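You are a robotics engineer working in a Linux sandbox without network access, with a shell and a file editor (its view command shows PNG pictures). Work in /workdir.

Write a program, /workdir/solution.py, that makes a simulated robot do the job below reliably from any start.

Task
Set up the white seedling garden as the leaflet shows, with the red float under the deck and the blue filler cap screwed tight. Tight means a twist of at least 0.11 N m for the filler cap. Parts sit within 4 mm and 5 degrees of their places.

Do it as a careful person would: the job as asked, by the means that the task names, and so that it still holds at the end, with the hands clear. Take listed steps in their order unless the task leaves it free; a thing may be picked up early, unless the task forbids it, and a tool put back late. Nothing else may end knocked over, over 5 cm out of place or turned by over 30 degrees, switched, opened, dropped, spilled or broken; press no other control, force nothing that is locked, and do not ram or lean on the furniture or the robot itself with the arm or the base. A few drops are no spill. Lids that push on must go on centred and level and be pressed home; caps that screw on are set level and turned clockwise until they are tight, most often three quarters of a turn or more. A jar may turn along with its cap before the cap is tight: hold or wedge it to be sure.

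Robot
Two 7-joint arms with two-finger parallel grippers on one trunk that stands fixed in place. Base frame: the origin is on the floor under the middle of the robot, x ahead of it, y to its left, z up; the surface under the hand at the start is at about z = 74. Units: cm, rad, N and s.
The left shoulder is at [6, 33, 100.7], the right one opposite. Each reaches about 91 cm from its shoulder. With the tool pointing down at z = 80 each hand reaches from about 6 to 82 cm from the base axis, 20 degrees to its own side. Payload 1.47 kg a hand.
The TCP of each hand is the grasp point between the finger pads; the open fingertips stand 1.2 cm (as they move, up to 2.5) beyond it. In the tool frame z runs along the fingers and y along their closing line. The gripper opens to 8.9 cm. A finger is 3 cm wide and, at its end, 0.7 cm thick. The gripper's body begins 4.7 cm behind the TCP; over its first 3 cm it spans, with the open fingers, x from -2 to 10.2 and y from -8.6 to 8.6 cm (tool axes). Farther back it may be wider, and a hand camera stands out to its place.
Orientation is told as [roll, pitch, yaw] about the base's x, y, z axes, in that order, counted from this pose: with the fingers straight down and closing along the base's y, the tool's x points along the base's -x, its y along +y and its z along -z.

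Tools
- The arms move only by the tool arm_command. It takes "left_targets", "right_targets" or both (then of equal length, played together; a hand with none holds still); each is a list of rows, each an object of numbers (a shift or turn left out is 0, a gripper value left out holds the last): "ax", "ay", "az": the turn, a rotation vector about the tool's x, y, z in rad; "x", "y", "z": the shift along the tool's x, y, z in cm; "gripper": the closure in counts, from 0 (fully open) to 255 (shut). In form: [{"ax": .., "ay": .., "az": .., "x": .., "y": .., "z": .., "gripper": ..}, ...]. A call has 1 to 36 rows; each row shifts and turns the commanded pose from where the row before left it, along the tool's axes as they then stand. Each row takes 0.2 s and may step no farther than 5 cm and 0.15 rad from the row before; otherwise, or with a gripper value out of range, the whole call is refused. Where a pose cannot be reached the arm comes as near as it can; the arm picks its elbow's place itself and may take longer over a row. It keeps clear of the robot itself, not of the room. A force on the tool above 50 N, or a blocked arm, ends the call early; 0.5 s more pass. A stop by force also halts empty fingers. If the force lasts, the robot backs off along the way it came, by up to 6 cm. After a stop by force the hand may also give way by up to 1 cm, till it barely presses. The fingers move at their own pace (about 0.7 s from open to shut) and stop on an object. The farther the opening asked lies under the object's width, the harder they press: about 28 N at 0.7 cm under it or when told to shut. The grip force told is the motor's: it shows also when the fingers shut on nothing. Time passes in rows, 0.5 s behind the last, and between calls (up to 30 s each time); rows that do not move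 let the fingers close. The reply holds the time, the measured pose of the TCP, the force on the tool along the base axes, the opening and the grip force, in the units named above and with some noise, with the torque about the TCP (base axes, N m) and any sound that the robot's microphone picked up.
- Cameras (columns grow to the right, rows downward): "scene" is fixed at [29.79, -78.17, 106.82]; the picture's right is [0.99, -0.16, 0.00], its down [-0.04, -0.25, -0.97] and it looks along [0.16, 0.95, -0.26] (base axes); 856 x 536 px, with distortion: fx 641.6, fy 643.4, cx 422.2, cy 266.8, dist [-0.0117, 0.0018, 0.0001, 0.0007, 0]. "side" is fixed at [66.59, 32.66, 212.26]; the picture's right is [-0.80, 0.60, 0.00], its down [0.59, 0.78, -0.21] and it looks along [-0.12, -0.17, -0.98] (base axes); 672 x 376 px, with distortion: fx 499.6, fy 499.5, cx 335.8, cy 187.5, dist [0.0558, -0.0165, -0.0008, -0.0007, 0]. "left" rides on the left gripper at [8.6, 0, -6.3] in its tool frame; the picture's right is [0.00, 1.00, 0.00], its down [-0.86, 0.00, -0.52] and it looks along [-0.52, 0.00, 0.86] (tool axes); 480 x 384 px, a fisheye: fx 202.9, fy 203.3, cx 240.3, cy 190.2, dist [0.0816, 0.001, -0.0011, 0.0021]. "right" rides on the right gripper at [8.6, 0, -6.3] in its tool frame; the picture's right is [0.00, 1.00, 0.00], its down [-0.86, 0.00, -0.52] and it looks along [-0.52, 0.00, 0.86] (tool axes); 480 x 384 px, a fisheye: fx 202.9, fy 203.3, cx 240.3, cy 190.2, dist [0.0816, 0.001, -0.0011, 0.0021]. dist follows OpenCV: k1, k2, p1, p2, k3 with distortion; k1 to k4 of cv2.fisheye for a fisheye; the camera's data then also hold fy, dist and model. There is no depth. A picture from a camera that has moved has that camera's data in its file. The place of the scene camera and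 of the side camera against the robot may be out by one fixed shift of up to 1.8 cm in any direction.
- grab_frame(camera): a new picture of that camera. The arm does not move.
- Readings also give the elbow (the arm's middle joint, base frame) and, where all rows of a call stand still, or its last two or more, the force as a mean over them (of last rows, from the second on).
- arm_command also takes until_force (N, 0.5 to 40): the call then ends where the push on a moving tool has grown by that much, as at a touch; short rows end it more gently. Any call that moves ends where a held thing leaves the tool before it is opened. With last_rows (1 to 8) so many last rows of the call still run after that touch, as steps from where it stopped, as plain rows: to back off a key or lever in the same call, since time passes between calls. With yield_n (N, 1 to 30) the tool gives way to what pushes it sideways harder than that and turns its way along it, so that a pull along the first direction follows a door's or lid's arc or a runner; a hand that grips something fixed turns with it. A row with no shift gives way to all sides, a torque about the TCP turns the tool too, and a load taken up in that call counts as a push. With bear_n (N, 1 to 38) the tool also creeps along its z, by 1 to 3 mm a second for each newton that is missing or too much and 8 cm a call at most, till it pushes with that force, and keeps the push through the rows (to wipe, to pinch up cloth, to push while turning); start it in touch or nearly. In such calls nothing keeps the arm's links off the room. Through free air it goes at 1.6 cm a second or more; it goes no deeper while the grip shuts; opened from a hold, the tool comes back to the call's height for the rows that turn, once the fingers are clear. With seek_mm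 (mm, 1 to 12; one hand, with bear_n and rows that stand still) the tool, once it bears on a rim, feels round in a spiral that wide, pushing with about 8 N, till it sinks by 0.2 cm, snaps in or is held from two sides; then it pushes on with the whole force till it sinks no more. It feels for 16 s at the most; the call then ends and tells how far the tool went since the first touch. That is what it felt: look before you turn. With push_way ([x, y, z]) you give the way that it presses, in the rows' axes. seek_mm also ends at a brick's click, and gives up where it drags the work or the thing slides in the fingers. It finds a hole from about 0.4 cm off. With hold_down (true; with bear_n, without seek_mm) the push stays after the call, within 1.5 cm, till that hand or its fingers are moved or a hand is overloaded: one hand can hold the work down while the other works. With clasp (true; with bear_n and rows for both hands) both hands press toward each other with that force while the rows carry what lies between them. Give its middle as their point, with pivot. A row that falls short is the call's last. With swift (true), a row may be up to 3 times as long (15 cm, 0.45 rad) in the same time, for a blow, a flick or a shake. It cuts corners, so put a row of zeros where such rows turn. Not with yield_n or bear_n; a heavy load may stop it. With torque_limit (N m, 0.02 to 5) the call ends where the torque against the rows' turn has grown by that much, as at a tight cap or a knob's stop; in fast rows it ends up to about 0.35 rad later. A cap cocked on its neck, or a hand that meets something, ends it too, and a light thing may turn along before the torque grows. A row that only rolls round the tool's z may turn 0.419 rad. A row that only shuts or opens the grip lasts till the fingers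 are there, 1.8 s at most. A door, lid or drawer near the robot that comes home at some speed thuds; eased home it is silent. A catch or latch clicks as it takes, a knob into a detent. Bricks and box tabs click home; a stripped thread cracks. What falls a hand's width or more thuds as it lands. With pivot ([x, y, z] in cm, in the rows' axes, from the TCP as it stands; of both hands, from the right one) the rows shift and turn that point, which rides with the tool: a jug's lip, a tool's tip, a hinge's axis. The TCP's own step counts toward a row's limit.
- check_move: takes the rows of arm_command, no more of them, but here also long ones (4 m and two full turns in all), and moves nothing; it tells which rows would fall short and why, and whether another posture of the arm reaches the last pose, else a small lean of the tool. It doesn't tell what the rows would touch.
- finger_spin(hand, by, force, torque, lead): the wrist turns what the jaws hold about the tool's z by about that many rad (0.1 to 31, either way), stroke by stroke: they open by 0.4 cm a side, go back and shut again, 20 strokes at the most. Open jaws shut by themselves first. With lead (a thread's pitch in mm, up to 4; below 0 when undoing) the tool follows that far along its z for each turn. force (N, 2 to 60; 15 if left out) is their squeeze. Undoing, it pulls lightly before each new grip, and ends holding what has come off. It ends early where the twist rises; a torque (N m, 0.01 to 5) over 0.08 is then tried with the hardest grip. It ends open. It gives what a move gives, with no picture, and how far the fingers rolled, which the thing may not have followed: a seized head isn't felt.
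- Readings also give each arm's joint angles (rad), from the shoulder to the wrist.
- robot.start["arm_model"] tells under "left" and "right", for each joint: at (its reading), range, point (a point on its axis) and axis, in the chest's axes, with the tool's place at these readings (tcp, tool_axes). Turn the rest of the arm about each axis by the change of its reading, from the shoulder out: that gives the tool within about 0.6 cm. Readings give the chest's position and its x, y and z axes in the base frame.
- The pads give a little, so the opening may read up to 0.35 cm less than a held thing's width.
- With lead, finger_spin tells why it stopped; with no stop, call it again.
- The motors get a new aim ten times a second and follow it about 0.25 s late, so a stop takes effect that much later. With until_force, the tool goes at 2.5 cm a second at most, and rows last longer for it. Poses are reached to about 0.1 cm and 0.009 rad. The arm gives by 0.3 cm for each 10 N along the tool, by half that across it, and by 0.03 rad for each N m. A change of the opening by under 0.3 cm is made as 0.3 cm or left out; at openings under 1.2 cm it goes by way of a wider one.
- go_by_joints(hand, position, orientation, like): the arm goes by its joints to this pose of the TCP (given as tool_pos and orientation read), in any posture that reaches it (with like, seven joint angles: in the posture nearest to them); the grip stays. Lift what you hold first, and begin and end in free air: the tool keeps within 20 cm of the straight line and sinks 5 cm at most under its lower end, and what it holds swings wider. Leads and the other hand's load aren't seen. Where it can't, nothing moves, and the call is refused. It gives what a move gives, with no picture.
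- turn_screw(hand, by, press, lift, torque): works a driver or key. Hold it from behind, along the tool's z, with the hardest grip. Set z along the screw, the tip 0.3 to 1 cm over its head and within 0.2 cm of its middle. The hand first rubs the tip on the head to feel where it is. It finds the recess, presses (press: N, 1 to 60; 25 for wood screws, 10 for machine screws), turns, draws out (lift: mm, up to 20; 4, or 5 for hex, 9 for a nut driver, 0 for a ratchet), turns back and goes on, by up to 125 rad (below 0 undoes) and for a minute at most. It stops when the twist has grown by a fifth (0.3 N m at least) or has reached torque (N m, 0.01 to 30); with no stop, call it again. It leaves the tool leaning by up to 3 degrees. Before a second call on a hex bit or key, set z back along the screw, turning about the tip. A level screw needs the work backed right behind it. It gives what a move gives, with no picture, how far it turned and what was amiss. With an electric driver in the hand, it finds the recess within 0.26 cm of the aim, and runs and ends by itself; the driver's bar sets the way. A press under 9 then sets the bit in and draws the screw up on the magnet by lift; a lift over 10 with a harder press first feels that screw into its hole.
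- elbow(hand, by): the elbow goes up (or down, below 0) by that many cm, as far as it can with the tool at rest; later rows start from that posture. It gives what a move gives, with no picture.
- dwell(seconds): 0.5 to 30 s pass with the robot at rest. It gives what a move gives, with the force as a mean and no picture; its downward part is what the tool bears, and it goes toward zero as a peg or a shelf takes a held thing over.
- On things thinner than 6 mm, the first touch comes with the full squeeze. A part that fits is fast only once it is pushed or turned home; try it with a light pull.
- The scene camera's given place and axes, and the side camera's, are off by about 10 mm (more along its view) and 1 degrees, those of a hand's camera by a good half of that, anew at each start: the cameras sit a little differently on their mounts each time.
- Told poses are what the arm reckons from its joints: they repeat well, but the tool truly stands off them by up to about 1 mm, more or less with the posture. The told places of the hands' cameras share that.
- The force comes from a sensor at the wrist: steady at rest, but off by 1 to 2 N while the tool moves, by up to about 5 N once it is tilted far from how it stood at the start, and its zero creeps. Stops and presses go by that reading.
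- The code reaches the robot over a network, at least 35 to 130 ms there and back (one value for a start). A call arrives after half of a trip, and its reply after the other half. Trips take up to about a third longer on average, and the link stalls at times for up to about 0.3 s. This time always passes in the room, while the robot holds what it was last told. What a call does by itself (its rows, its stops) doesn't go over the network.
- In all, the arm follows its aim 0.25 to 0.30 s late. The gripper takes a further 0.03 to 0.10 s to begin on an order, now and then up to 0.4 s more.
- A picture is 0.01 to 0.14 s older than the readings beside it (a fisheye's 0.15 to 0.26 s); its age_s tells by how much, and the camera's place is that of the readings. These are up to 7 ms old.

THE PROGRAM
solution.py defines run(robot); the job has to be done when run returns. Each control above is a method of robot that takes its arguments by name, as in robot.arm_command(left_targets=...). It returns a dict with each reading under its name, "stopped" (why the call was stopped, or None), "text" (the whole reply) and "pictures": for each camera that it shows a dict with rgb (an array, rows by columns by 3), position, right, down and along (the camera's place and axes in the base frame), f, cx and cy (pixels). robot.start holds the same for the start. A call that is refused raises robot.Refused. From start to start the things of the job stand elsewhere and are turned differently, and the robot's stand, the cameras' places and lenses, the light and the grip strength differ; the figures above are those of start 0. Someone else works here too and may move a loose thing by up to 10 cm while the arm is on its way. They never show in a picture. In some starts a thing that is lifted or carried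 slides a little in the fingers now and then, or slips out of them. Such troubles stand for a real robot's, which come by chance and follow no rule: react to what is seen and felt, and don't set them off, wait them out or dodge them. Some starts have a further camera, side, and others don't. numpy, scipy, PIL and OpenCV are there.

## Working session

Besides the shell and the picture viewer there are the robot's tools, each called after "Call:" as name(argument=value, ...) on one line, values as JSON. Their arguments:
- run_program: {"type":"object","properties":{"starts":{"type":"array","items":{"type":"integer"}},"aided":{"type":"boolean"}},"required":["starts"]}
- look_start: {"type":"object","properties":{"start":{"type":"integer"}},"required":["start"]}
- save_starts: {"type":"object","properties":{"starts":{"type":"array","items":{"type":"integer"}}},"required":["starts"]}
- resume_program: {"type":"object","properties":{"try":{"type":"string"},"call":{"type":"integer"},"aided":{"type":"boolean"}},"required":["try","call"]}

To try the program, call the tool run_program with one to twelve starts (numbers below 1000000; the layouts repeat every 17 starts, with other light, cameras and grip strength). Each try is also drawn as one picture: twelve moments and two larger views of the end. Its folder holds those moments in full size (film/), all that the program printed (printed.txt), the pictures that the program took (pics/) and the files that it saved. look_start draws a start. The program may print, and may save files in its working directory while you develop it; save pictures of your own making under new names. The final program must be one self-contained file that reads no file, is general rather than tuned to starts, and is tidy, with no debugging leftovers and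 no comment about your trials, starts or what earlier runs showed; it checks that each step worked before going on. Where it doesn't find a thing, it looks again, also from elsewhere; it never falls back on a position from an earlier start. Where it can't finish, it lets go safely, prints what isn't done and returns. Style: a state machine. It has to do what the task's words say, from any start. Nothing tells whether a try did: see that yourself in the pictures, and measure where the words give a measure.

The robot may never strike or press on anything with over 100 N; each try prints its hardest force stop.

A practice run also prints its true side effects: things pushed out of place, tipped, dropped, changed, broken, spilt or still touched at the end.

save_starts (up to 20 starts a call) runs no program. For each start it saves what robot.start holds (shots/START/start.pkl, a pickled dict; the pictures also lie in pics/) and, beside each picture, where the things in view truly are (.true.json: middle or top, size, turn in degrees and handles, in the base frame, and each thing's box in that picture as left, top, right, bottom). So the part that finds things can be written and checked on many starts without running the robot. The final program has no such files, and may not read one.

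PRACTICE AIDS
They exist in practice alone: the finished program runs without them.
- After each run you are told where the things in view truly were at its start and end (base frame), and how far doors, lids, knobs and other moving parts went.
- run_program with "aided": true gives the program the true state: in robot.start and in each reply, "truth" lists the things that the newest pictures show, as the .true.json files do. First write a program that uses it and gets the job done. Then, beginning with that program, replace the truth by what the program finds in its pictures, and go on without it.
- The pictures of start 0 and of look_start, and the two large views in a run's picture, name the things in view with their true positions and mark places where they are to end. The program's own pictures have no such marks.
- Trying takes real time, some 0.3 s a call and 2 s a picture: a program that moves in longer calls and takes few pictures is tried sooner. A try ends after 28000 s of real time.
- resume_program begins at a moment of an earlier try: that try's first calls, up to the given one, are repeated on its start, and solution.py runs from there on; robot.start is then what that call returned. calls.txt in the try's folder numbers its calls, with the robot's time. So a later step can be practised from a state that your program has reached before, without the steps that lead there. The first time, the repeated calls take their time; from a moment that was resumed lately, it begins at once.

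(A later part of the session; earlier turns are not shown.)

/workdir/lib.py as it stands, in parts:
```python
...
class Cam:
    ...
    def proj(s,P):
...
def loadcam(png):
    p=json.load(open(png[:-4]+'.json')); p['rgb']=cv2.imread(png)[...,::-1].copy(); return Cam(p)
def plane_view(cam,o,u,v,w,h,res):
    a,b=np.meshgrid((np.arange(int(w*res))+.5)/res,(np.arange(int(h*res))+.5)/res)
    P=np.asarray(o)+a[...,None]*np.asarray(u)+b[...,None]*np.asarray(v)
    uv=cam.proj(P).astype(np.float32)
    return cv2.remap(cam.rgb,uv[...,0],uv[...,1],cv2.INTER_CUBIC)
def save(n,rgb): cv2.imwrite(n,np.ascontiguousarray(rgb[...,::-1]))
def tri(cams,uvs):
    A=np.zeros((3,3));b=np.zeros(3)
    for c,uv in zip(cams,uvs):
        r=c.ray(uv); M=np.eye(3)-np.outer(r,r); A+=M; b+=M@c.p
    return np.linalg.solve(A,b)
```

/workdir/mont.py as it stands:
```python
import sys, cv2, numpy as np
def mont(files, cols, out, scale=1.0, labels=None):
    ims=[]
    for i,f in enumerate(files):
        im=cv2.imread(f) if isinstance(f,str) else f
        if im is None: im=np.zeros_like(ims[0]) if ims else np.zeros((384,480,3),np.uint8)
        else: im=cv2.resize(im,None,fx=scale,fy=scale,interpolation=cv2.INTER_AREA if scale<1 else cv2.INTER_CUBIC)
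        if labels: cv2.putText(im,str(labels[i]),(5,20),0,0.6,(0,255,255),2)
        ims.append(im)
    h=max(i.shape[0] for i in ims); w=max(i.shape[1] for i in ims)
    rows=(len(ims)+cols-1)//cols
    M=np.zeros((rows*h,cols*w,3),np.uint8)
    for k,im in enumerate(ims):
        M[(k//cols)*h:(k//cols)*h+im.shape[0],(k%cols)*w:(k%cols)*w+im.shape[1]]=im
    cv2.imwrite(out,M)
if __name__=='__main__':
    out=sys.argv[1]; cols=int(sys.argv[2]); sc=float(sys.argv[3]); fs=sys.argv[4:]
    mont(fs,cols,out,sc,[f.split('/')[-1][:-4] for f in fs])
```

```bash
cd /workdir; cat > base0.py <<'E'
import numpy as np, cv2, pickle
from scipy.spatial.transform import Rotation as Rot
R0=np.diag([-1.,1.,-1.])
def ori2R(o): return Rot.from_euler('xyz',o).as_matrix()@R0
def rows_to(p,R,q,Q,step=4.0,turn=0.13):
    q=np.array(q,float); rv=Rot.from_matrix(R.T@Q).as_rotvec()
    n=int(max(1,np.ceil(np.linalg.norm(q-p)/step),np.ceil(np.linalg.norm(rv)/turn)))
    out=[]; d=(q-p)/n; dR=Rot.from_rotvec(rv/n).as_matrix()
    for i in range(n):
        t=R.T@d; out.append(dict(x=t[0],y=t[1],z=t[2],ax=rv[0]/n,ay=rv[1]/n,az=rv[2]/n)); R=R@dR
    return [{k:float(v) for k,v in r.items()} for r in out]
class Bot:
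    def __init__(s,robot): s.r=robot; s.last=robot.start
    def pose(s,h): return np.array(s.last[h+'_tool_pos'],float),ori2R(s.last[h+'_orientation'])
    def cmd(s,h,rows,**k):
        for i in range(0,len(rows),36):
            s.last=s.r.arm_command(**{h+'_targets':rows[i:i+36]},**k)
            if s.last['stopped']: print('STOP',s.last['stopped']); break
        return s.last
    def go(s,h,q,o,**k):
        p,R=s.pose(h); r=s.cmd(h,rows_to(p,R,q,ori2R(o)),**k)
        print(h,np.round(q,2),np.round(o,2),'->',r[h+'_tool_pos'],r[h+'_orientation'],r[h+'_joint angles'],r[h+'_elbow'],list(r['pictures']),r['time_s']); return r
    def pic(s,c): return s.r.grab_frame(camera=c)
E
cat base0.py > solution.py; cat >> solution.py <<'E'
def run(robot):
    b=Bot(robot)
    b.go('left',[35,35,111],[0,0,0])
    print(b.last['text'])
    b.go('right',[55,-10,105],[0,-0.5,0])
    for (x,z) in [(78,99),(75,92),(72,86.5)]:
        ys=[-12,0,12] if z!=92 else [12,0,-12]
        for y in ys:
            b.go('right',[x,y,z],[0,-0.5,0]); r=b.pic('right')
    print(r['text'], r.keys())
    b.go('right',[55,0,105],[0,-0.5,0]); b.pic('right')
    b.go('right',[55,0,100],[0,0,0]); b.pic('right')
E
```

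```text
(no output)
```

Call:
run_program(starts=[0])

```text
start 0: the program ran to its end; ended at 23 s after 24 calls; force stops 0; side effects: none; picture: runs/002_start0/film.png
truly, at the start (base frame, cm): garden tank middle [57.1, -2.5, 77.5], turned 82.0 degrees; level float middle [35.6, -22.7, 78.1], turned -84.0 degrees; garden deck middle [33.3, -1.2, 75.1], turned -85.0 degrees; net cup middle [55.5, 36.4, 76.5], turned -81.0 degrees; seedling plug middle [31.8, 20.7, 76.6], turned -78.0 degrees; clear dome middle [39.5, 22.6, 76.3], turned 67.0 degrees; kale marker middle [47.8, -28.1, 77.5], turned -93.0 degrees; net cup middle [49.4, 26.0, 76.5], turned 179.0 degrees; seedling plug middle [62.0, 40.7, 76.6], turned 84.0 degrees; clear dome middle [62.8, 34.4, 76.3], turned 95.0 degrees; basil marker middle [52.8, -28.4, 77.5], turned -93.0 degrees; net cup middle [57.2, 26.1, 76.5], turned -52.0 degrees; seedling plug middle [71.7, 27.9, 76.6], turned 22.0 degrees; clear dome middle [59.0, 48.3, 76.3], turned 87.0 degrees; chard marker middle [42.9, -27.9, 77.5], turned -93.0 degrees; lamp post middle [59.6, -26.0, 83.5], turned -93.0 degrees
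truly, at the end (base frame, cm): garden tank middle [57.1, -2.5, 77.5], turned 82.0 degrees; level float middle [35.6, -22.7, 78.1], turned -84.0 degrees; garden deck middle [33.3, -1.2, 75.1], turned -85.0 degrees; net cup middle [55.5, 36.4, 76.5], turned -81.0 degrees; seedling plug middle [31.8, 20.7, 76.6], turned -78.0 degrees; clear dome middle [39.5, 22.6, 76.3], turned 67.0 degrees; kale marker middle [47.8, -28.1, 77.5], turned -93.0 degrees; net cup middle [49.4, 26.0, 76.5], turned 179.0 degrees; seedling plug middle [62.0, 40.7, 76.6], turned 84.0 degrees; clear dome middle [62.8, 34.4, 76.3], turned 95.0 degrees; basil marker middle [52.8, -28.4, 77.5], turned -93.0 degrees; net cup middle [57.2, 26.1, 76.5], turned -52.0 degrees; seedling plug middle [71.7, 27.9, 76.6], turned 22.0 degrees; clear dome middle [59.0, 48.3, 76.3], turned 87.0 degrees; chard marker middle [42.9, -27.9, 77.5], turned -93.0 degrees; lamp post middle [59.6, -26.0, 83.5], turned -93.0 degrees
 -14.66, 101.76]
right_orientation: [0.0, -0.002, -0.002]
right_wrist_force: [-0.2, 0.0, 0.1]
right_torque: [0.0, -0.02, -0.01]
right_gripper_width: 8.88
right_grip_force: 0.0
right_joint angles: [1.822, -0.386, -1.223, 1.995, -0.377, 1.302, -2.412]
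right_elbow: [13.09, -40.9, 128.5]
left joints allow a turn about the tool's z of: [1.396, -6.283]
chest position: [-0.01, -0.01, 100.7]
chest axes: [[1.0, 0.0, 0.0], [0.0, 1.0, 0.0001], [0.0, -0.0001, 1.0]]
right [ 55 -10 105] [ 0.  -0.5  0. ] -> [54.94, -9.97, 105.01] [0.002, -0.499, -0.004] [1.731, -0.244, -1.127, 2.053, -0.658, 0.857, -2.213] [11.49, -37.1, 129.69] [] 3.2
right [ 78 -12  99] [ 0.  -0.5  0. ] -> [78.01, -11.88, 99.11] [0.002, -0.499, 0.0] [0.723, 0.745, -0.632, 1.22, 0.358, 0.812, -2.995] [25.33, -20.09, 119.41] [] 5.2
right [78  0 99] [ 0.  -0.5  0. ] -> [78.0, -0.18, 98.98] [0.002, -0.499, 0.0] [0.709, 0.995, -0.578, 0.745, 0.297, 1.025, -2.756] [28.31, -17.6, 113.01] [] 7.3
right [78 12 99] [ 0.  -0.5  0. ] -> [77.85, 2.23, 98.85] [0.002, -0.501, 0.002] [0.646, 1.133, -0.553, 0.459, 0.286, 1.152, -2.691] [30.41, -18.11, 109.09] [] 8.3
right [75 12 92] [ 0.  -0.5  0. ] -> [76.78, 5.28, 96.42] [0.0, -0.502, 0.003] [0.665, 1.178, -0.475, 0.428, 0.192, 1.134, -2.616] [30.19, -17.1, 107.6] [] 9.5
right [75  0 92] [ 0.  -0.5  0. ] -> [75.05, 0.12, 91.97] [0.0, -0.504, 0.002] [0.817, 0.862, -0.515, 1.187, 0.197, 0.721, -2.71] [25.1, -16.4, 116.32] [] 11.6
right [ 75 -12  92] [ 0.  -0.5  0. ] -> [74.93, -12.03, 92.08] [0.001, -0.499, 0.0] [0.689, 0.651, -0.464, 1.525, 0.19, 0.55, -2.902] [24.1, -21.09, 121.21] [] 13.3
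right [ 72.  -12.   86.5] [ 0.  -0.5  0. ] -> [72.04, -11.97, 86.5] [0.001, -0.499, 0.002] [0.667, 0.63, -0.384, 1.712, 0.096, 0.37, -2.819] [23.92, -21.41, 121.47] [] 14.6
right [72.   0.  86.5] [ 0.  -0.5  0. ] -> [72.08, -0.23, 86.44] [-0.007, -0.504, 0.0] [0.805, 0.799, -0.403, 1.422, 0.024, 0.532, -2.58] [24.4, -16.9, 117.71] [] 16.8
right [72.  12.  86.5] [ 0.  -0.5  0. ] -> [72.05, 12.04, 86.55] [0.003, -0.499, -0.005] [0.836, 1.129, -0.403, 0.801, 0.052, 0.853, -2.435] [26.7, -13.19, 108.82] [] 18.4
taken dict_keys(['stopped', 'text', 'taken', 'pictures'])
right [ 55   0 105] [ 0.  -0.5  0. ] -> [55.08, 0.08, 105.01] [0.0, -0.501, 0.004] [1.25, 0.113, -0.593, 1.845, -0.328, 0.829, -2.295] [11.2, -26.69, 129.3] [] 21.4
right [ 55   0 100] [0 0 0] -> [55.0, 0.02, 100.03] [-0.004, 0.003, -0.002] [0.969, 0.45, -0.497, 1.401, 0.215, 1.347, -2.676] [17.69, -20.51, 125.11] [] 23.1
```

```bash
cd /workdir; ls runs/002_start0 runs/002_start0/pics; head -30 runs/002_start0/printed.txt; head -5 runs/002_start0/calls.txt; python3 -c "
from mont import mont; import glob,cv2
fs=sorted(glob.glob('runs/002_start0/pics/*right.png')); print(fs)
mont([cv2.imread(f)[::-1,::-1].copy() for f in fs],4,'v/a.png',1.0)
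"
```

```text
runs/002_start0:
calls.txt
film
film.png
pics
printed.txt
solution.py

runs/002_start0/pics:
000_left.json
000_left.png
000_right.json
000_right.png
000_scene.json
000_scene.png
000_side.json
000_side.png
005_right.json
005_right.png
007_right.json
007_right.png
009_right.json
009_right.png
011_right.json
011_right.png
014_right.json
014_right.png
016_right.json
016_right.png
018_right.json
018_right.png
021_right.json
021_right.png
023_right.json
023_right.png
025_right.json
025_right.png
028_right.json
028_right.png
left [ 35  35 111] [0 0 0] -> [34.98, 34.98, 110.94] [-0.004, 0.0, 0.0] [0.773, -0.768, -0.511, 2.164, -0.346, 1.669, -2.789] [-4.39, 46.69, 124.99] [] 1.6
time_s: 1.6
left_tool_pos: [34.98, 34.98, 110.94]
left_orientation: [-0.004, 0.0, 0.0]
left_wrist_force: [0.3, -0.2, 0.1]
left_torque: [0.01, 0.04, 0.0]
left_gripper_width: 8.88
left_grip_force: 0.0
left_joint angles: [0.773, -0.768, -0.511, 2.164, -0.346, 1.669, -2.789]
left_elbow: [-4.39, 46.69, 124.99]
right_tool_pos: [46.82, -14.66, 101.76]
right_orientation: [0.0, -0.002, -0.002]
right_wrist_force: [-0.2, 0.0, 0.1]
right_torque: [0.0, -0.02, -0.01]
right_gripper_width: 8.88
right_grip_force: 0.0
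right_joint angles: [1.822, -0.386, -1.223, 1.995, -0.377, 1.302, -2.412]
right_elbow: [13.09, -40.9, 128.5]
left joints allow a turn about the tool's z of: [1.396, -6.283]
chest position: [-0.01, -0.01, 100.7]
chest axes: [[1.0, 0.0, 0.0], [0.0, 1.0, 0.0001], [0.0, -0.0001, 1.0]]
right [ 55 -10 105] [ 0.  -0.5  0. ] -> [54.94, -9.97, 105.01] [0.002, -0.499, -0.004] [1.731, -0.244, -1.127, 2.053, -0.658, 0.857, -2.213] [11.49, -37.1, 129.69] [] 3.2
right [ 78 -12  99] [ 0.  -0.5  0. ] -> [78.01, -11.88, 99.11] [0.002, -0.499, 0.0] [0.723, 0.745, -0.632, 1.22, 0.358, 0.812, -2.995] [25.33, -20.09, 119.41] [] 5.2
right [78  0 99] [ 0.  -0.5  0. ] -> [78.0, -0.18, 98.98] [0.002, -0.499, 0.0] [0.709, 0.995, -0.578, 0.745, 0.297, 1.025, -2.756] [28.31, -17.6, 113.01] [] 7.3
right [78 12 99] [ 0.  -0.5  0. ] -> [77.85, 2.23, 98.85] [0.002, -0.501, 0.002] [0.646, 1.133, -0.553, 0.459, 0.286, 1.152, -2.691] [30.41, -18.11, 109.09] [] 8.3
right [75 12 92] [ 0.  -0.5  0. ] -> [76.78, 5.28, 96.42] [0.0, -0.502, 0.003] [0.665, 1.178, -0.475, 0.428, 0.192, 1.134, -2.616] [30.19, -17.1, 107.6] [] 9.5
right [75  0 92] [ 0.  -0.5  0. ] -> [75.05, 0.12, 91.97] [0.0, -0.504, 0.002] [0.817, 0.862, -0.515, 1.187, 0.197, 0.721, -2.71] [25.1, -16.4, 116.32] [] 11.6
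right [ 75 -12  92] [ 0.  -0.5  0. ] -> [74.93, -12.03, 92.08] [0.001, -0.499, 0.0] [0.689, 0.651, -0.464, 1.525, 0.19, 0.55, -2.902] [24.1, -21.09, 121.21] [] 13.3
right [ 72.  -12.   86.5] [ 0.  -0.5  0. ] -> [72.04, -11.97, 86.5] [0.001, -0.499, 0.002] [0.667, 0.63, -0.384, 1.712, 0.096, 0.37, -2.819] [23.92, -21.41, 121.47] [] 14.6
right [72.   0.  86.5] [ 0.  -0.5  0. ] -> [72.08, -0.23, 86.44] [-0.007, -0.504, 0.0] [0.805, 0.799, -0.403, 1.422, 0.024, 0.532, -2.58] [24.4, -16.9, 117.71] [] 16.8
1 1.6 s arm_command
2 3.2 s arm_command
3 5.2 s arm_command
4 5.3 s grab_frame
5 7.3 s arm_command
['runs/002_start0/pics/000_right.png', 'runs/002_start0/pics/005_right.png', 'runs/002_start0/pics/007_right.png', 'runs/002_start0/pics/009_right.png', 'runs/002_start0/pics/011_right.png', 'runs/002_start0/pics/014_right.png', 'runs/002_start0/pics/016_right.png', 'runs/002_start0/pics/018_right.png', 'runs/002_start0/pics/021_right.png', 'runs/002_start0/pics/023_right.png', 'runs/002_start0/pics/025_right.png', 'runs/002_start0/pics/028_right.png']
```

View /workdir/v/a.png

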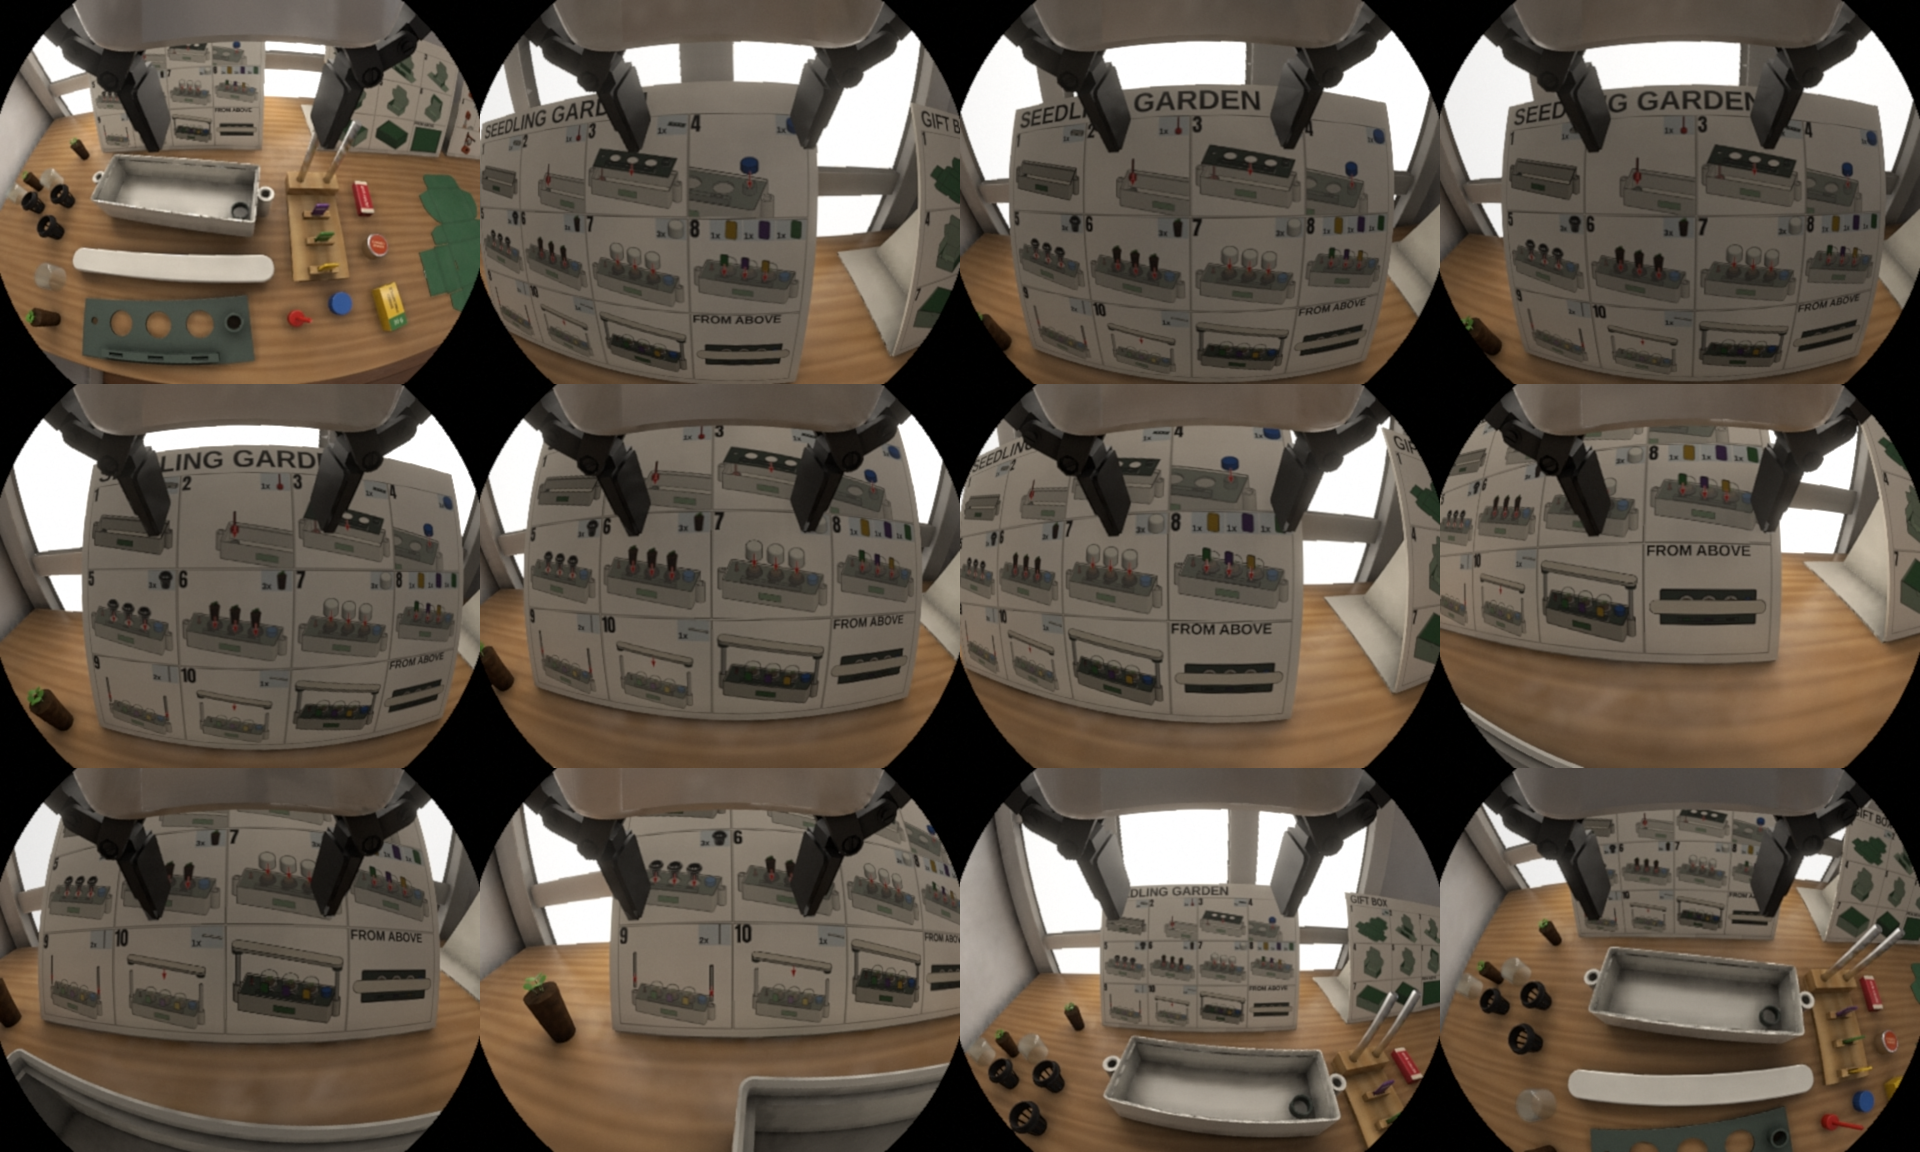

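```bash
cd /workdir; python3 -c "
from lib import *
D='runs/002_start0/pics/'
c={n:loadcam(D+f'{n:03d}_right.png') for n in (5,7,11,14,16,18,21,23,25)}
def U(x,y,k): return [479-(x-480*(k%4)),383-(y-384*(k//4))]
# corners
BL=tri([c[21],c[23],c[25],c[14]],[U(42,1018,8),U(615,1029,9),U(1101,1026,10),U(537,683,5)])
BR=tri([c[18],c[21],c[25],c[16]],[U(1778,660,7),U(434,1030,8),U(1297,1030,10),U(1287,721,6)])
TR=tri([c[5],c[7],c[25]],[U(812,88,1),U(1388,100,2),U(1293,885,10)])
print(BL,BR,TR)
u=(BR-BL);W=np.linalg.norm(u);u/=W; v=BR-TR; v-=u*(v@u); H=np.linalg.norm(v); v/=H
print(W,H,u,v)
o=BL-v*H
acc=0;ws=0
res=40
a,b=np.meshgrid((np.arange(int(W*res))+.5)/res,(np.arange(int(H*res))+.5)/res)
P=o+a[...,None]*u+b[...,None]*v
best=np.zeros(a.shape); out=np.zeros(a.shape+(3,),np.uint8)
for n,k in c.items():
    im=plane_view(k,o,u,v,W,H,res); uv=k.proj(P)
    w=1/np.linalg.norm(P-k.p,axis=-1)*(uv[...,1]<228)*(np.hypot(uv[...,0]-240,uv[...,1]-190)<220)*(uv[...,1]>3)
    m=w>best; out[m]=im[m]; best=np.maximum(best,w)
save('v/leaf.png',np.clip(out*1.7,0,255).astype(np.uint8))
"
```

```text
[72.99973871 21.84700745 73.55021192] [ 70.93002978 -20.40642512  74.17718495] [ 85.18616112 -19.67314672 100.7624613 ]
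42.308738509647796 30.15757145820591 [-0.04891918 -0.9986928   0.014819  ] [-0.47104135  0.00998485 -0.88205462]
```

View /workdir/v/leaf.png

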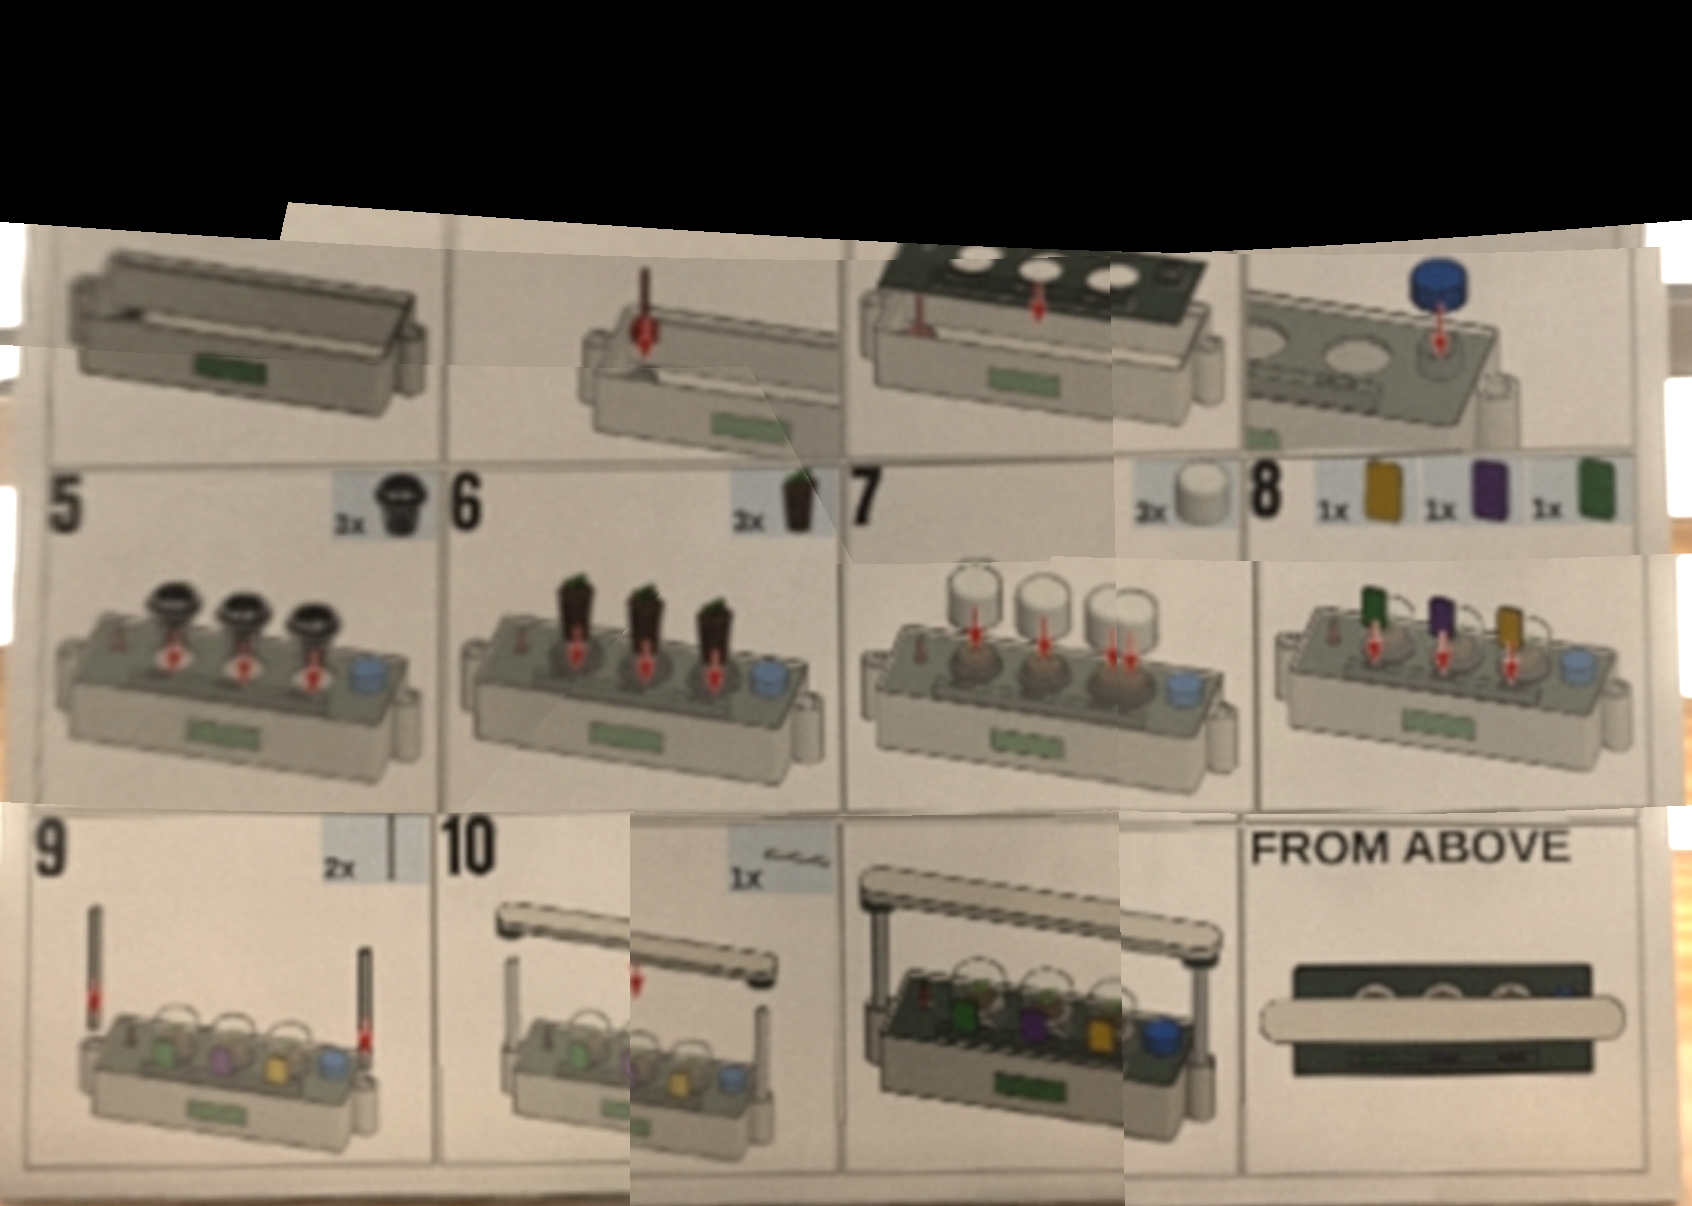

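```bash
cd /workdir; python3 -c "
from lib import *
from mont import mont
ims=[]
for i in range(17):
    c=loadcam(f'shots/{i}/pics/000_scene.png')
    t=[t for t in json.load(open(f'shots/{i}/pics/000_scene.true.json'))['things'] if t['name']=='garden tank'][0]
    x,y,_=t['centre']
    uv=c.proj([x+20,y-13,86]).astype(int)
    im=cv2.copyMakeBorder(c.rgb,200,200,200,200,0)[uv[1]+200-70:uv[1]+200+70,uv[0]+200-80:uv[0]+200+80]
    im=np.clip(im*(170/np.median(im)),0,255).astype(np.uint8)
    ims.append(im[...,::-1].copy())
mont(ims,6,'v/a.png',2.0,list(range(17)))
"
```

```text
(no output)
```

View /workdir/v/a.png

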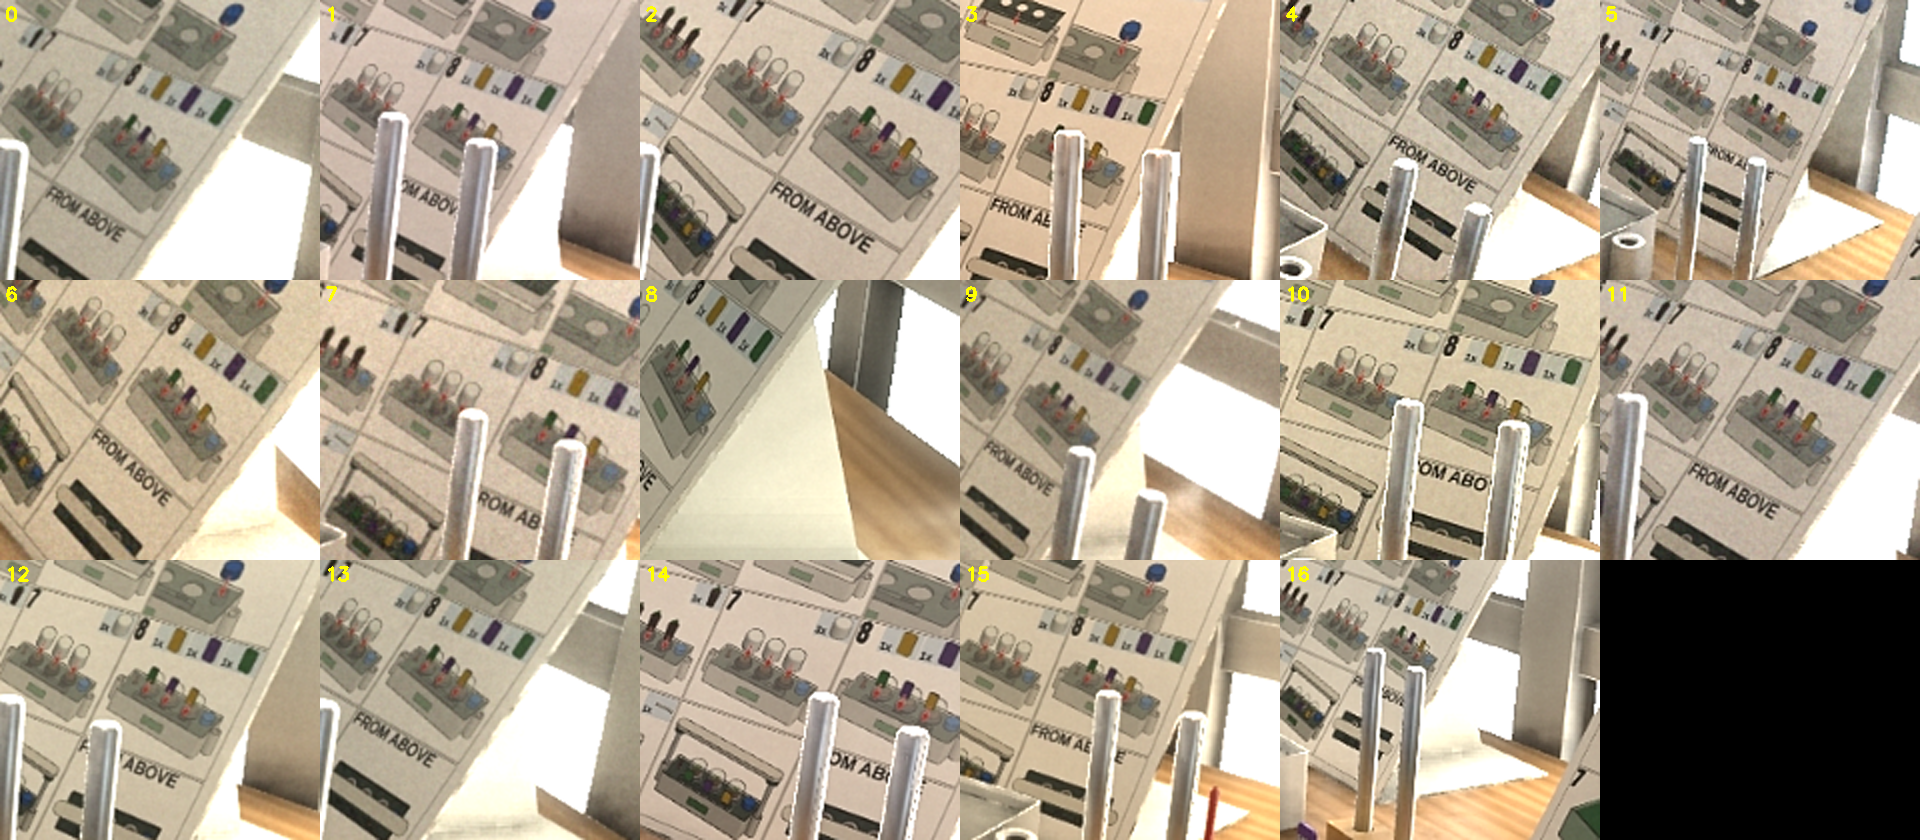

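```bash
cd /workdir
cat base0.py > solution.py; cat >> solution.py <<'E'
import time
def run(robot):
    b=Bot(robot)
    def show(tag,h='right'):
        r=b.last; print(tag,r[h+'_tool_pos'],r[h+'_orientation'],r[h+'_wrist_force'],r[h+'_torque'],r['time_s'])
    b.go('left',[35,35,111],[0,0,0.3])
    b.go('right',[50,-15,100],[0,0,0])
    for i in range(2): b.last=robot.dwell(seconds=0.5); show('dwell')
    for i in range(2): b.cmd('right',[{}]); show('zero')
    for i in range(5): b.cmd('right',[{'y':0.03}]); show('y+.03')
    for i in range(5): b.cmd('right',[{'y':-0.03}]); show('y-.03')
    for i in range(4): b.cmd('right',[{'x':0.05}]); show('x+.05')
    for i in range(4): b.cmd('right',[{'x':-0.05}]); show('x-.05')
    for i in range(4): b.cmd('right',[{'az':0.003}]); show('az+')
    for i in range(4): b.cmd('right',[{'az':-0.003}]); show('az-')
    for i in range(4): b.cmd('right',[{'ay':0.003}]); show('ay+')
    for i in range(4): b.cmd('right',[{'ay':-0.003}]); show('ay-')
    for i in range(3): b.go('right',[55,-12,100],[0,0,-0.5])
    for i in range(3): b.go('right',[50,-15,100],[0,0,0])
    print(robot.check_move(right_targets=[{'x':-40.0}]))
    print(robot.check_move(right_targets=[{'az':-2.0}]))
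    print(robot.check_move(right_targets=[{'az':3.0}]))
    print([a for a in dir(robot) if not a.startswith('_')])
    for g in (60,120,180,220,240,255,200,0):
        b.cmd('right',[{'gripper':g}]); print(g,b.last['right_gripper_width'],b.last['right_grip_force'],b.last['time_s']); b.pic('right')
E
python3 -c "
from lib import *
for i in range(0,17,3):
    d=pickle.load(open(f'shots/{i}/start.pkl','rb'))
    for h in ('left','right'):
        c=Cam(d['pictures'][h]); R=ori2R(d[h+'_orientation']); print(i,h,np.round(R.T@(c.p-d[h+'_tool_pos']),2),np.round(R.T@c.R[2],3),c.f,c.fy,c.cx,c.cy,c.d,d[h+'_tool_pos'],d[h+'_orientation'],list(d['pictures']),d['chest position'])
"
```

```text
0 left [ 8.69 -0.03 -6.27] [-0.518 -0.001  0.856] 202.9 203.3 240.3 190.2 [ 0.0816  0.001  -0.0011  0.0021] [34.86, 17.88, 110.93] [0.0, 0.0, 0.0] ['scene', 'right', 'left', 'side'] [-0.01, 0.0, 100.7]
0 right [ 8.74 -0.04 -6.33] [-0.517 -0.001  0.856] 202.9 203.3 240.3 190.2 [ 0.0816  0.001  -0.0011  0.0021] [46.81, -14.65, 101.76] [0.0, -0.002, -0.002] ['scene', 'right', 'left', 'side'] [-0.01, 0.0, 100.7]
3 left [ 8.68 -0.   -6.27] [-0.518 -0.001  0.855] 202.9 203.3 240.3 190.2 [ 0.0816  0.001  -0.0011  0.0021] [34.36, 18.79, 110.5] [0.0, 0.0, 0.001] ['scene', 'right', 'left', 'side'] [-0.0, -0.01, 100.7]
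3 right [ 8.7   0.05 -6.3 ] [-0.518 -0.001  0.855] 202.9 203.3 240.3 190.2 [ 0.0816  0.001  -0.0011  0.0021] [44.11, -14.25, 106.77] [0.002, -0.002, -0.002] ['scene', 'right', 'left', 'side'] [-0.0, -0.01, 100.7]
6 left [ 8.58 -0.01 -6.26] [-0.517 -0.001  0.856] 202.9 203.3 240.3 190.2 [ 0.0816  0.001  -0.0011  0.0021] [36.77, 28.15, 108.32] [0.0, -0.002, 0.002] ['scene', 'right', 'left', 'side'] [0.0, -0.0, 100.67]
6 right [ 8.51  0.01 -6.31] [-0.518 -0.001  0.856] 202.9 203.3 240.3 190.2 [ 0.0816  0.001  -0.0011  0.0021] [45.91, -5.78, 104.68] [0.0, 0.0, 0.0] ['scene', 'right', 'left', 'side'] [0.0, -0.0, 100.67]
9 left [ 8.64 -0.07 -6.24] [-0.517 -0.     0.856] 202.9 203.3 240.3 190.2 [ 0.0816  0.001  -0.0011  0.0021] [39.96, 23.33, 105.43] [0.0, 0.0, 0.0] ['scene', 'right', 'left', 'side'] [0.0, -0.01, 100.71]
9 right [ 8.7  -0.06 -6.3 ] [-0.517  0.     0.856] 202.9 203.3 240.3 190.2 [ 0.0816  0.001  -0.0011  0.0021] [44.95, -11.01, 104.32] [0.0, 0.0, 0.0] ['scene', 'right', 'left', 'side'] [0.0, -0.01, 100.71]
12 left [ 8.69  0.02 -6.27] [-0.517  0.     0.856] 202.9 203.3 240.3 190.2 [ 0.0816  0.001  -0.0011  0.0021] [34.53, 18.45, 110.49] [0.002, 0.0, 0.002] ['scene', 'right', 'left', 'side'] [-0.01, 0.01, 100.72]
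12 right [ 8.74  0.02 -6.32] [-0.516  0.002  0.856] 202.9 203.3 240.3 190.2 [ 0.0816  0.001  -0.0011  0.0021] [37.97, -9.55, 107.07] [0.0, 0.0, 0.0] ['scene', 'right', 'left', 'side'] [-0.01, 0.01, 100.72]
15 left [ 8.62  0.03 -6.25] [-0.517  0.     0.856] 202.9 203.3 240.3 190.2 [ 0.0816  0.001  -0.0011  0.0021] [40.35, 22.73, 108.98] [0.0, 0.0, 0.002] ['scene', 'right', 'left', 'side'] [-0.0, -0.02, 100.72]
15 right [ 8.59  0.12 -6.32] [-0.515 -0.     0.857] 202.9 203.3 240.3 190.2 [ 0.0816  0.001  -0.0011  0.0021] [37.23, -12.25, 107.31] [0.0, -0.002, 0.002] ['scene', 'right', 'left', 'side'] [-0.0, -0.02, 100.72]
```

Call:
run_program(starts=[18])

```text
start 18: the program ran to its end; ended at 48 s after 65 calls; force stops 0; side effects: none; picture: runs/003_start18/film.png
truly, at the start (base frame, cm): garden tank middle [63.3, -11.5, 77.5], turned -89.0 degrees; level float middle [38.7, -28.8, 78.1], turned 73.0 degrees; garden deck middle [39.5, -10.0, 75.1], turned -90.0 degrees; net cup middle [37.3, 21.5, 76.5], turned -102.0 degrees; seedling plug middle [38.4, 12.4, 76.6], turned 114.0 degrees; clear dome middle [38.7, 37.7, 76.3], turned -8.0 degrees; kale marker middle [52.6, -38.5, 77.5], turned -86.0 degrees; net cup middle [57.5, 26.4, 76.5], turned -126.0 degrees; seedling plug middle [32.2, 9.4, 76.6], turned -176.0 degrees; clear dome middle [45.9, 27.5, 76.3], turned 3.0 degrees; basil marker middle [57.6, -38.2, 77.5], turned -86.0 degrees; net cup middle [60.2, 13.4, 76.5], turned -74.0 degrees; seedling plug middle [68.3, 40.6, 76.6], turned 67.0 degrees; clear dome middle [51.6, 15.1, 76.3], turned 12.0 degrees; chard marker middle [47.7, -38.8, 77.5], turned -86.0 degrees; lamp post middle [64.1, -35.1, 83.5], turned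 -86.0 degrees
truly, at the end (base frame, cm): garden tank middle [63.3, -11.5, 77.5], turned -89.0 degrees; level float middle [38.7, -28.8, 78.1], turned 73.0 degrees; garden deck middle [39.5, -10.0, 75.1], turned -90.0 degrees; net cup middle [37.3, 21.5, 76.5], turned -102.0 degrees; seedling plug middle [38.4, 12.4, 76.6], turned 114.0 degrees; clear dome middle [38.7, 37.7, 76.3], turned -8.0 degrees; kale marker middle [52.6, -38.5, 77.5], turned -86.0 degrees; net cup middle [57.5, 26.4, 76.5], turned -126.0 degrees; seedling plug middle [32.2, 9.4, 76.6], turned -176.0 degrees; clear dome middle [45.9, 27.5, 76.3], turned 3.0 degrees; basil marker middle [57.6, -38.2, 77.5], turned -86.0 degrees; net cup middle [60.2, 13.4, 76.5], turned -74.0 degrees; seedling plug middle [68.3, 40.6, 76.6], turned 67.0 degrees; clear dome middle [51.6, 15.1, 76.3], turned 12.0 degrees; chard marker middle [47.7, -38.8, 77.5], turned -86.0 degrees; lamp post middle [64.1, -35.1, 83.5], turned -86.0 degrees
.01] 27.8
ay+ [50.04, -15.03, 100.02] [-0.002, 0.011, 0.0] [0.1, -0.2, -0.3] [0.03, 0.01, 0.0] 28.6
ay+ [50.0, -15.03, 100.0] [-0.002, 0.011, 0.0] [0.0, -0.2, -0.1] [0.04, 0.0, 0.0] 29.3
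ay- [50.01, -15.03, 100.01] [-0.002, 0.011, 0.0] [-0.2, 0.0, -0.2] [0.01, -0.03, 0.0] 30.1
ay- [50.01, -15.03, 100.01] [-0.002, 0.011, 0.0] [0.0, -0.3, -0.1] [0.04, 0.0, 0.0] 30.9
ay- [49.97, -15.03, 100.01] [0.004, -0.001, 0.0] [0.1, -0.1, -0.3] [0.02, 0.0, 0.01] 31.7
ay- [50.0, -15.03, 99.98] [0.002, -0.001, 0.0] [-0.1, -0.3, -0.3] [0.04, -0.01, 0.0] 32.5
right [ 55 -12 100] [ 0.   0.  -0.5] -> [54.97, -12.01, 100.01] [-0.004, 0.0, -0.501] [1.395, 0.424, -1.192, 1.686, 0.403, 1.314, -2.513] [13.19, -20.2, 126.59] [] 33.8
right [ 55 -12 100] [ 0.   0.  -0.5] -> [54.99, -11.93, 100.05] [-0.002, 0.0, -0.497] [1.393, 0.424, -1.19, 1.684, 0.403, 1.314, -2.517] [13.2, -20.31, 126.58] [] 34.6
right [ 55 -12 100] [ 0.   0.  -0.5] -> [54.98, -12.01, 99.94] [0.007, 0.0, -0.498] [1.398, 0.415, -1.192, 1.698, 0.403, 1.3, -2.519] [13.09, -20.49, 126.69] [] 35.4
right [ 50 -15 100] [0 0 0] -> [50.02, -14.96, 99.99] [0.0, 0.002, -0.005] [1.721, 0.009, -1.335, 1.943, 0.009, 1.199, -2.754] [10.81, -30.8, 130.0] [] 36.9
right [ 50 -15 100] [0 0 0] -> [50.03, -15.06, 100.03] [-0.002, 0.0, 0.003] [1.721, 0.005, -1.333, 1.943, 0.003, 1.199, -2.759] [10.8, -30.9, 130.01] [] 37.7
right [ 50 -15 100] [0 0 0] -> [49.94, -15.03, 100.03] [0.0, 0.0, 0.002] [1.723, -0.007, -1.332, 1.946, -0.009, 1.197, -2.749] [10.9, -31.2, 130.0] [] 38.5
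{'stopped': None, 'text': 'right hand would fall short: row 1 (row 1: the arm is stretched; short by 18.5 cm and 0.0 rad; no clear posture reaches the last pose from here)', 'right hand would fall short': 'row 1 (row 1: the arm is stretched; short by 18.5 cm and 0.0 rad; no clear posture reaches the last pose from here)', 'pictures': {}}
{'stopped': None, 'text': 'right hand would fall short: row 1 (row 1: joint 7 at its end (1 is at the shoulder); short by 0.0 cm and 0.785 rad; another posture of the arm reaches the last pose)', 'right hand would fall short': 'row 1 (row 1: joint 7 at its end (1 is at the shoulder); short by 0.0 cm and 0.785 rad; another posture of the arm reaches the last pose)', 'pictures': {}}
{'stopped': None, 'text': 'every row is in reach', 'every row is in reach': '', 'pictures': {}}
['Refused', 'start']
60 6.81 0.1 39.9
120 4.68 0.1 40.9
180 2.6 0.0 42.0
220 1.2 0.1 43.0
240 0.6 0.1 44.1
255 0.0 22.3 45.1
200 1.87 0.1 46.2
0 8.89 0.0 47.6
```

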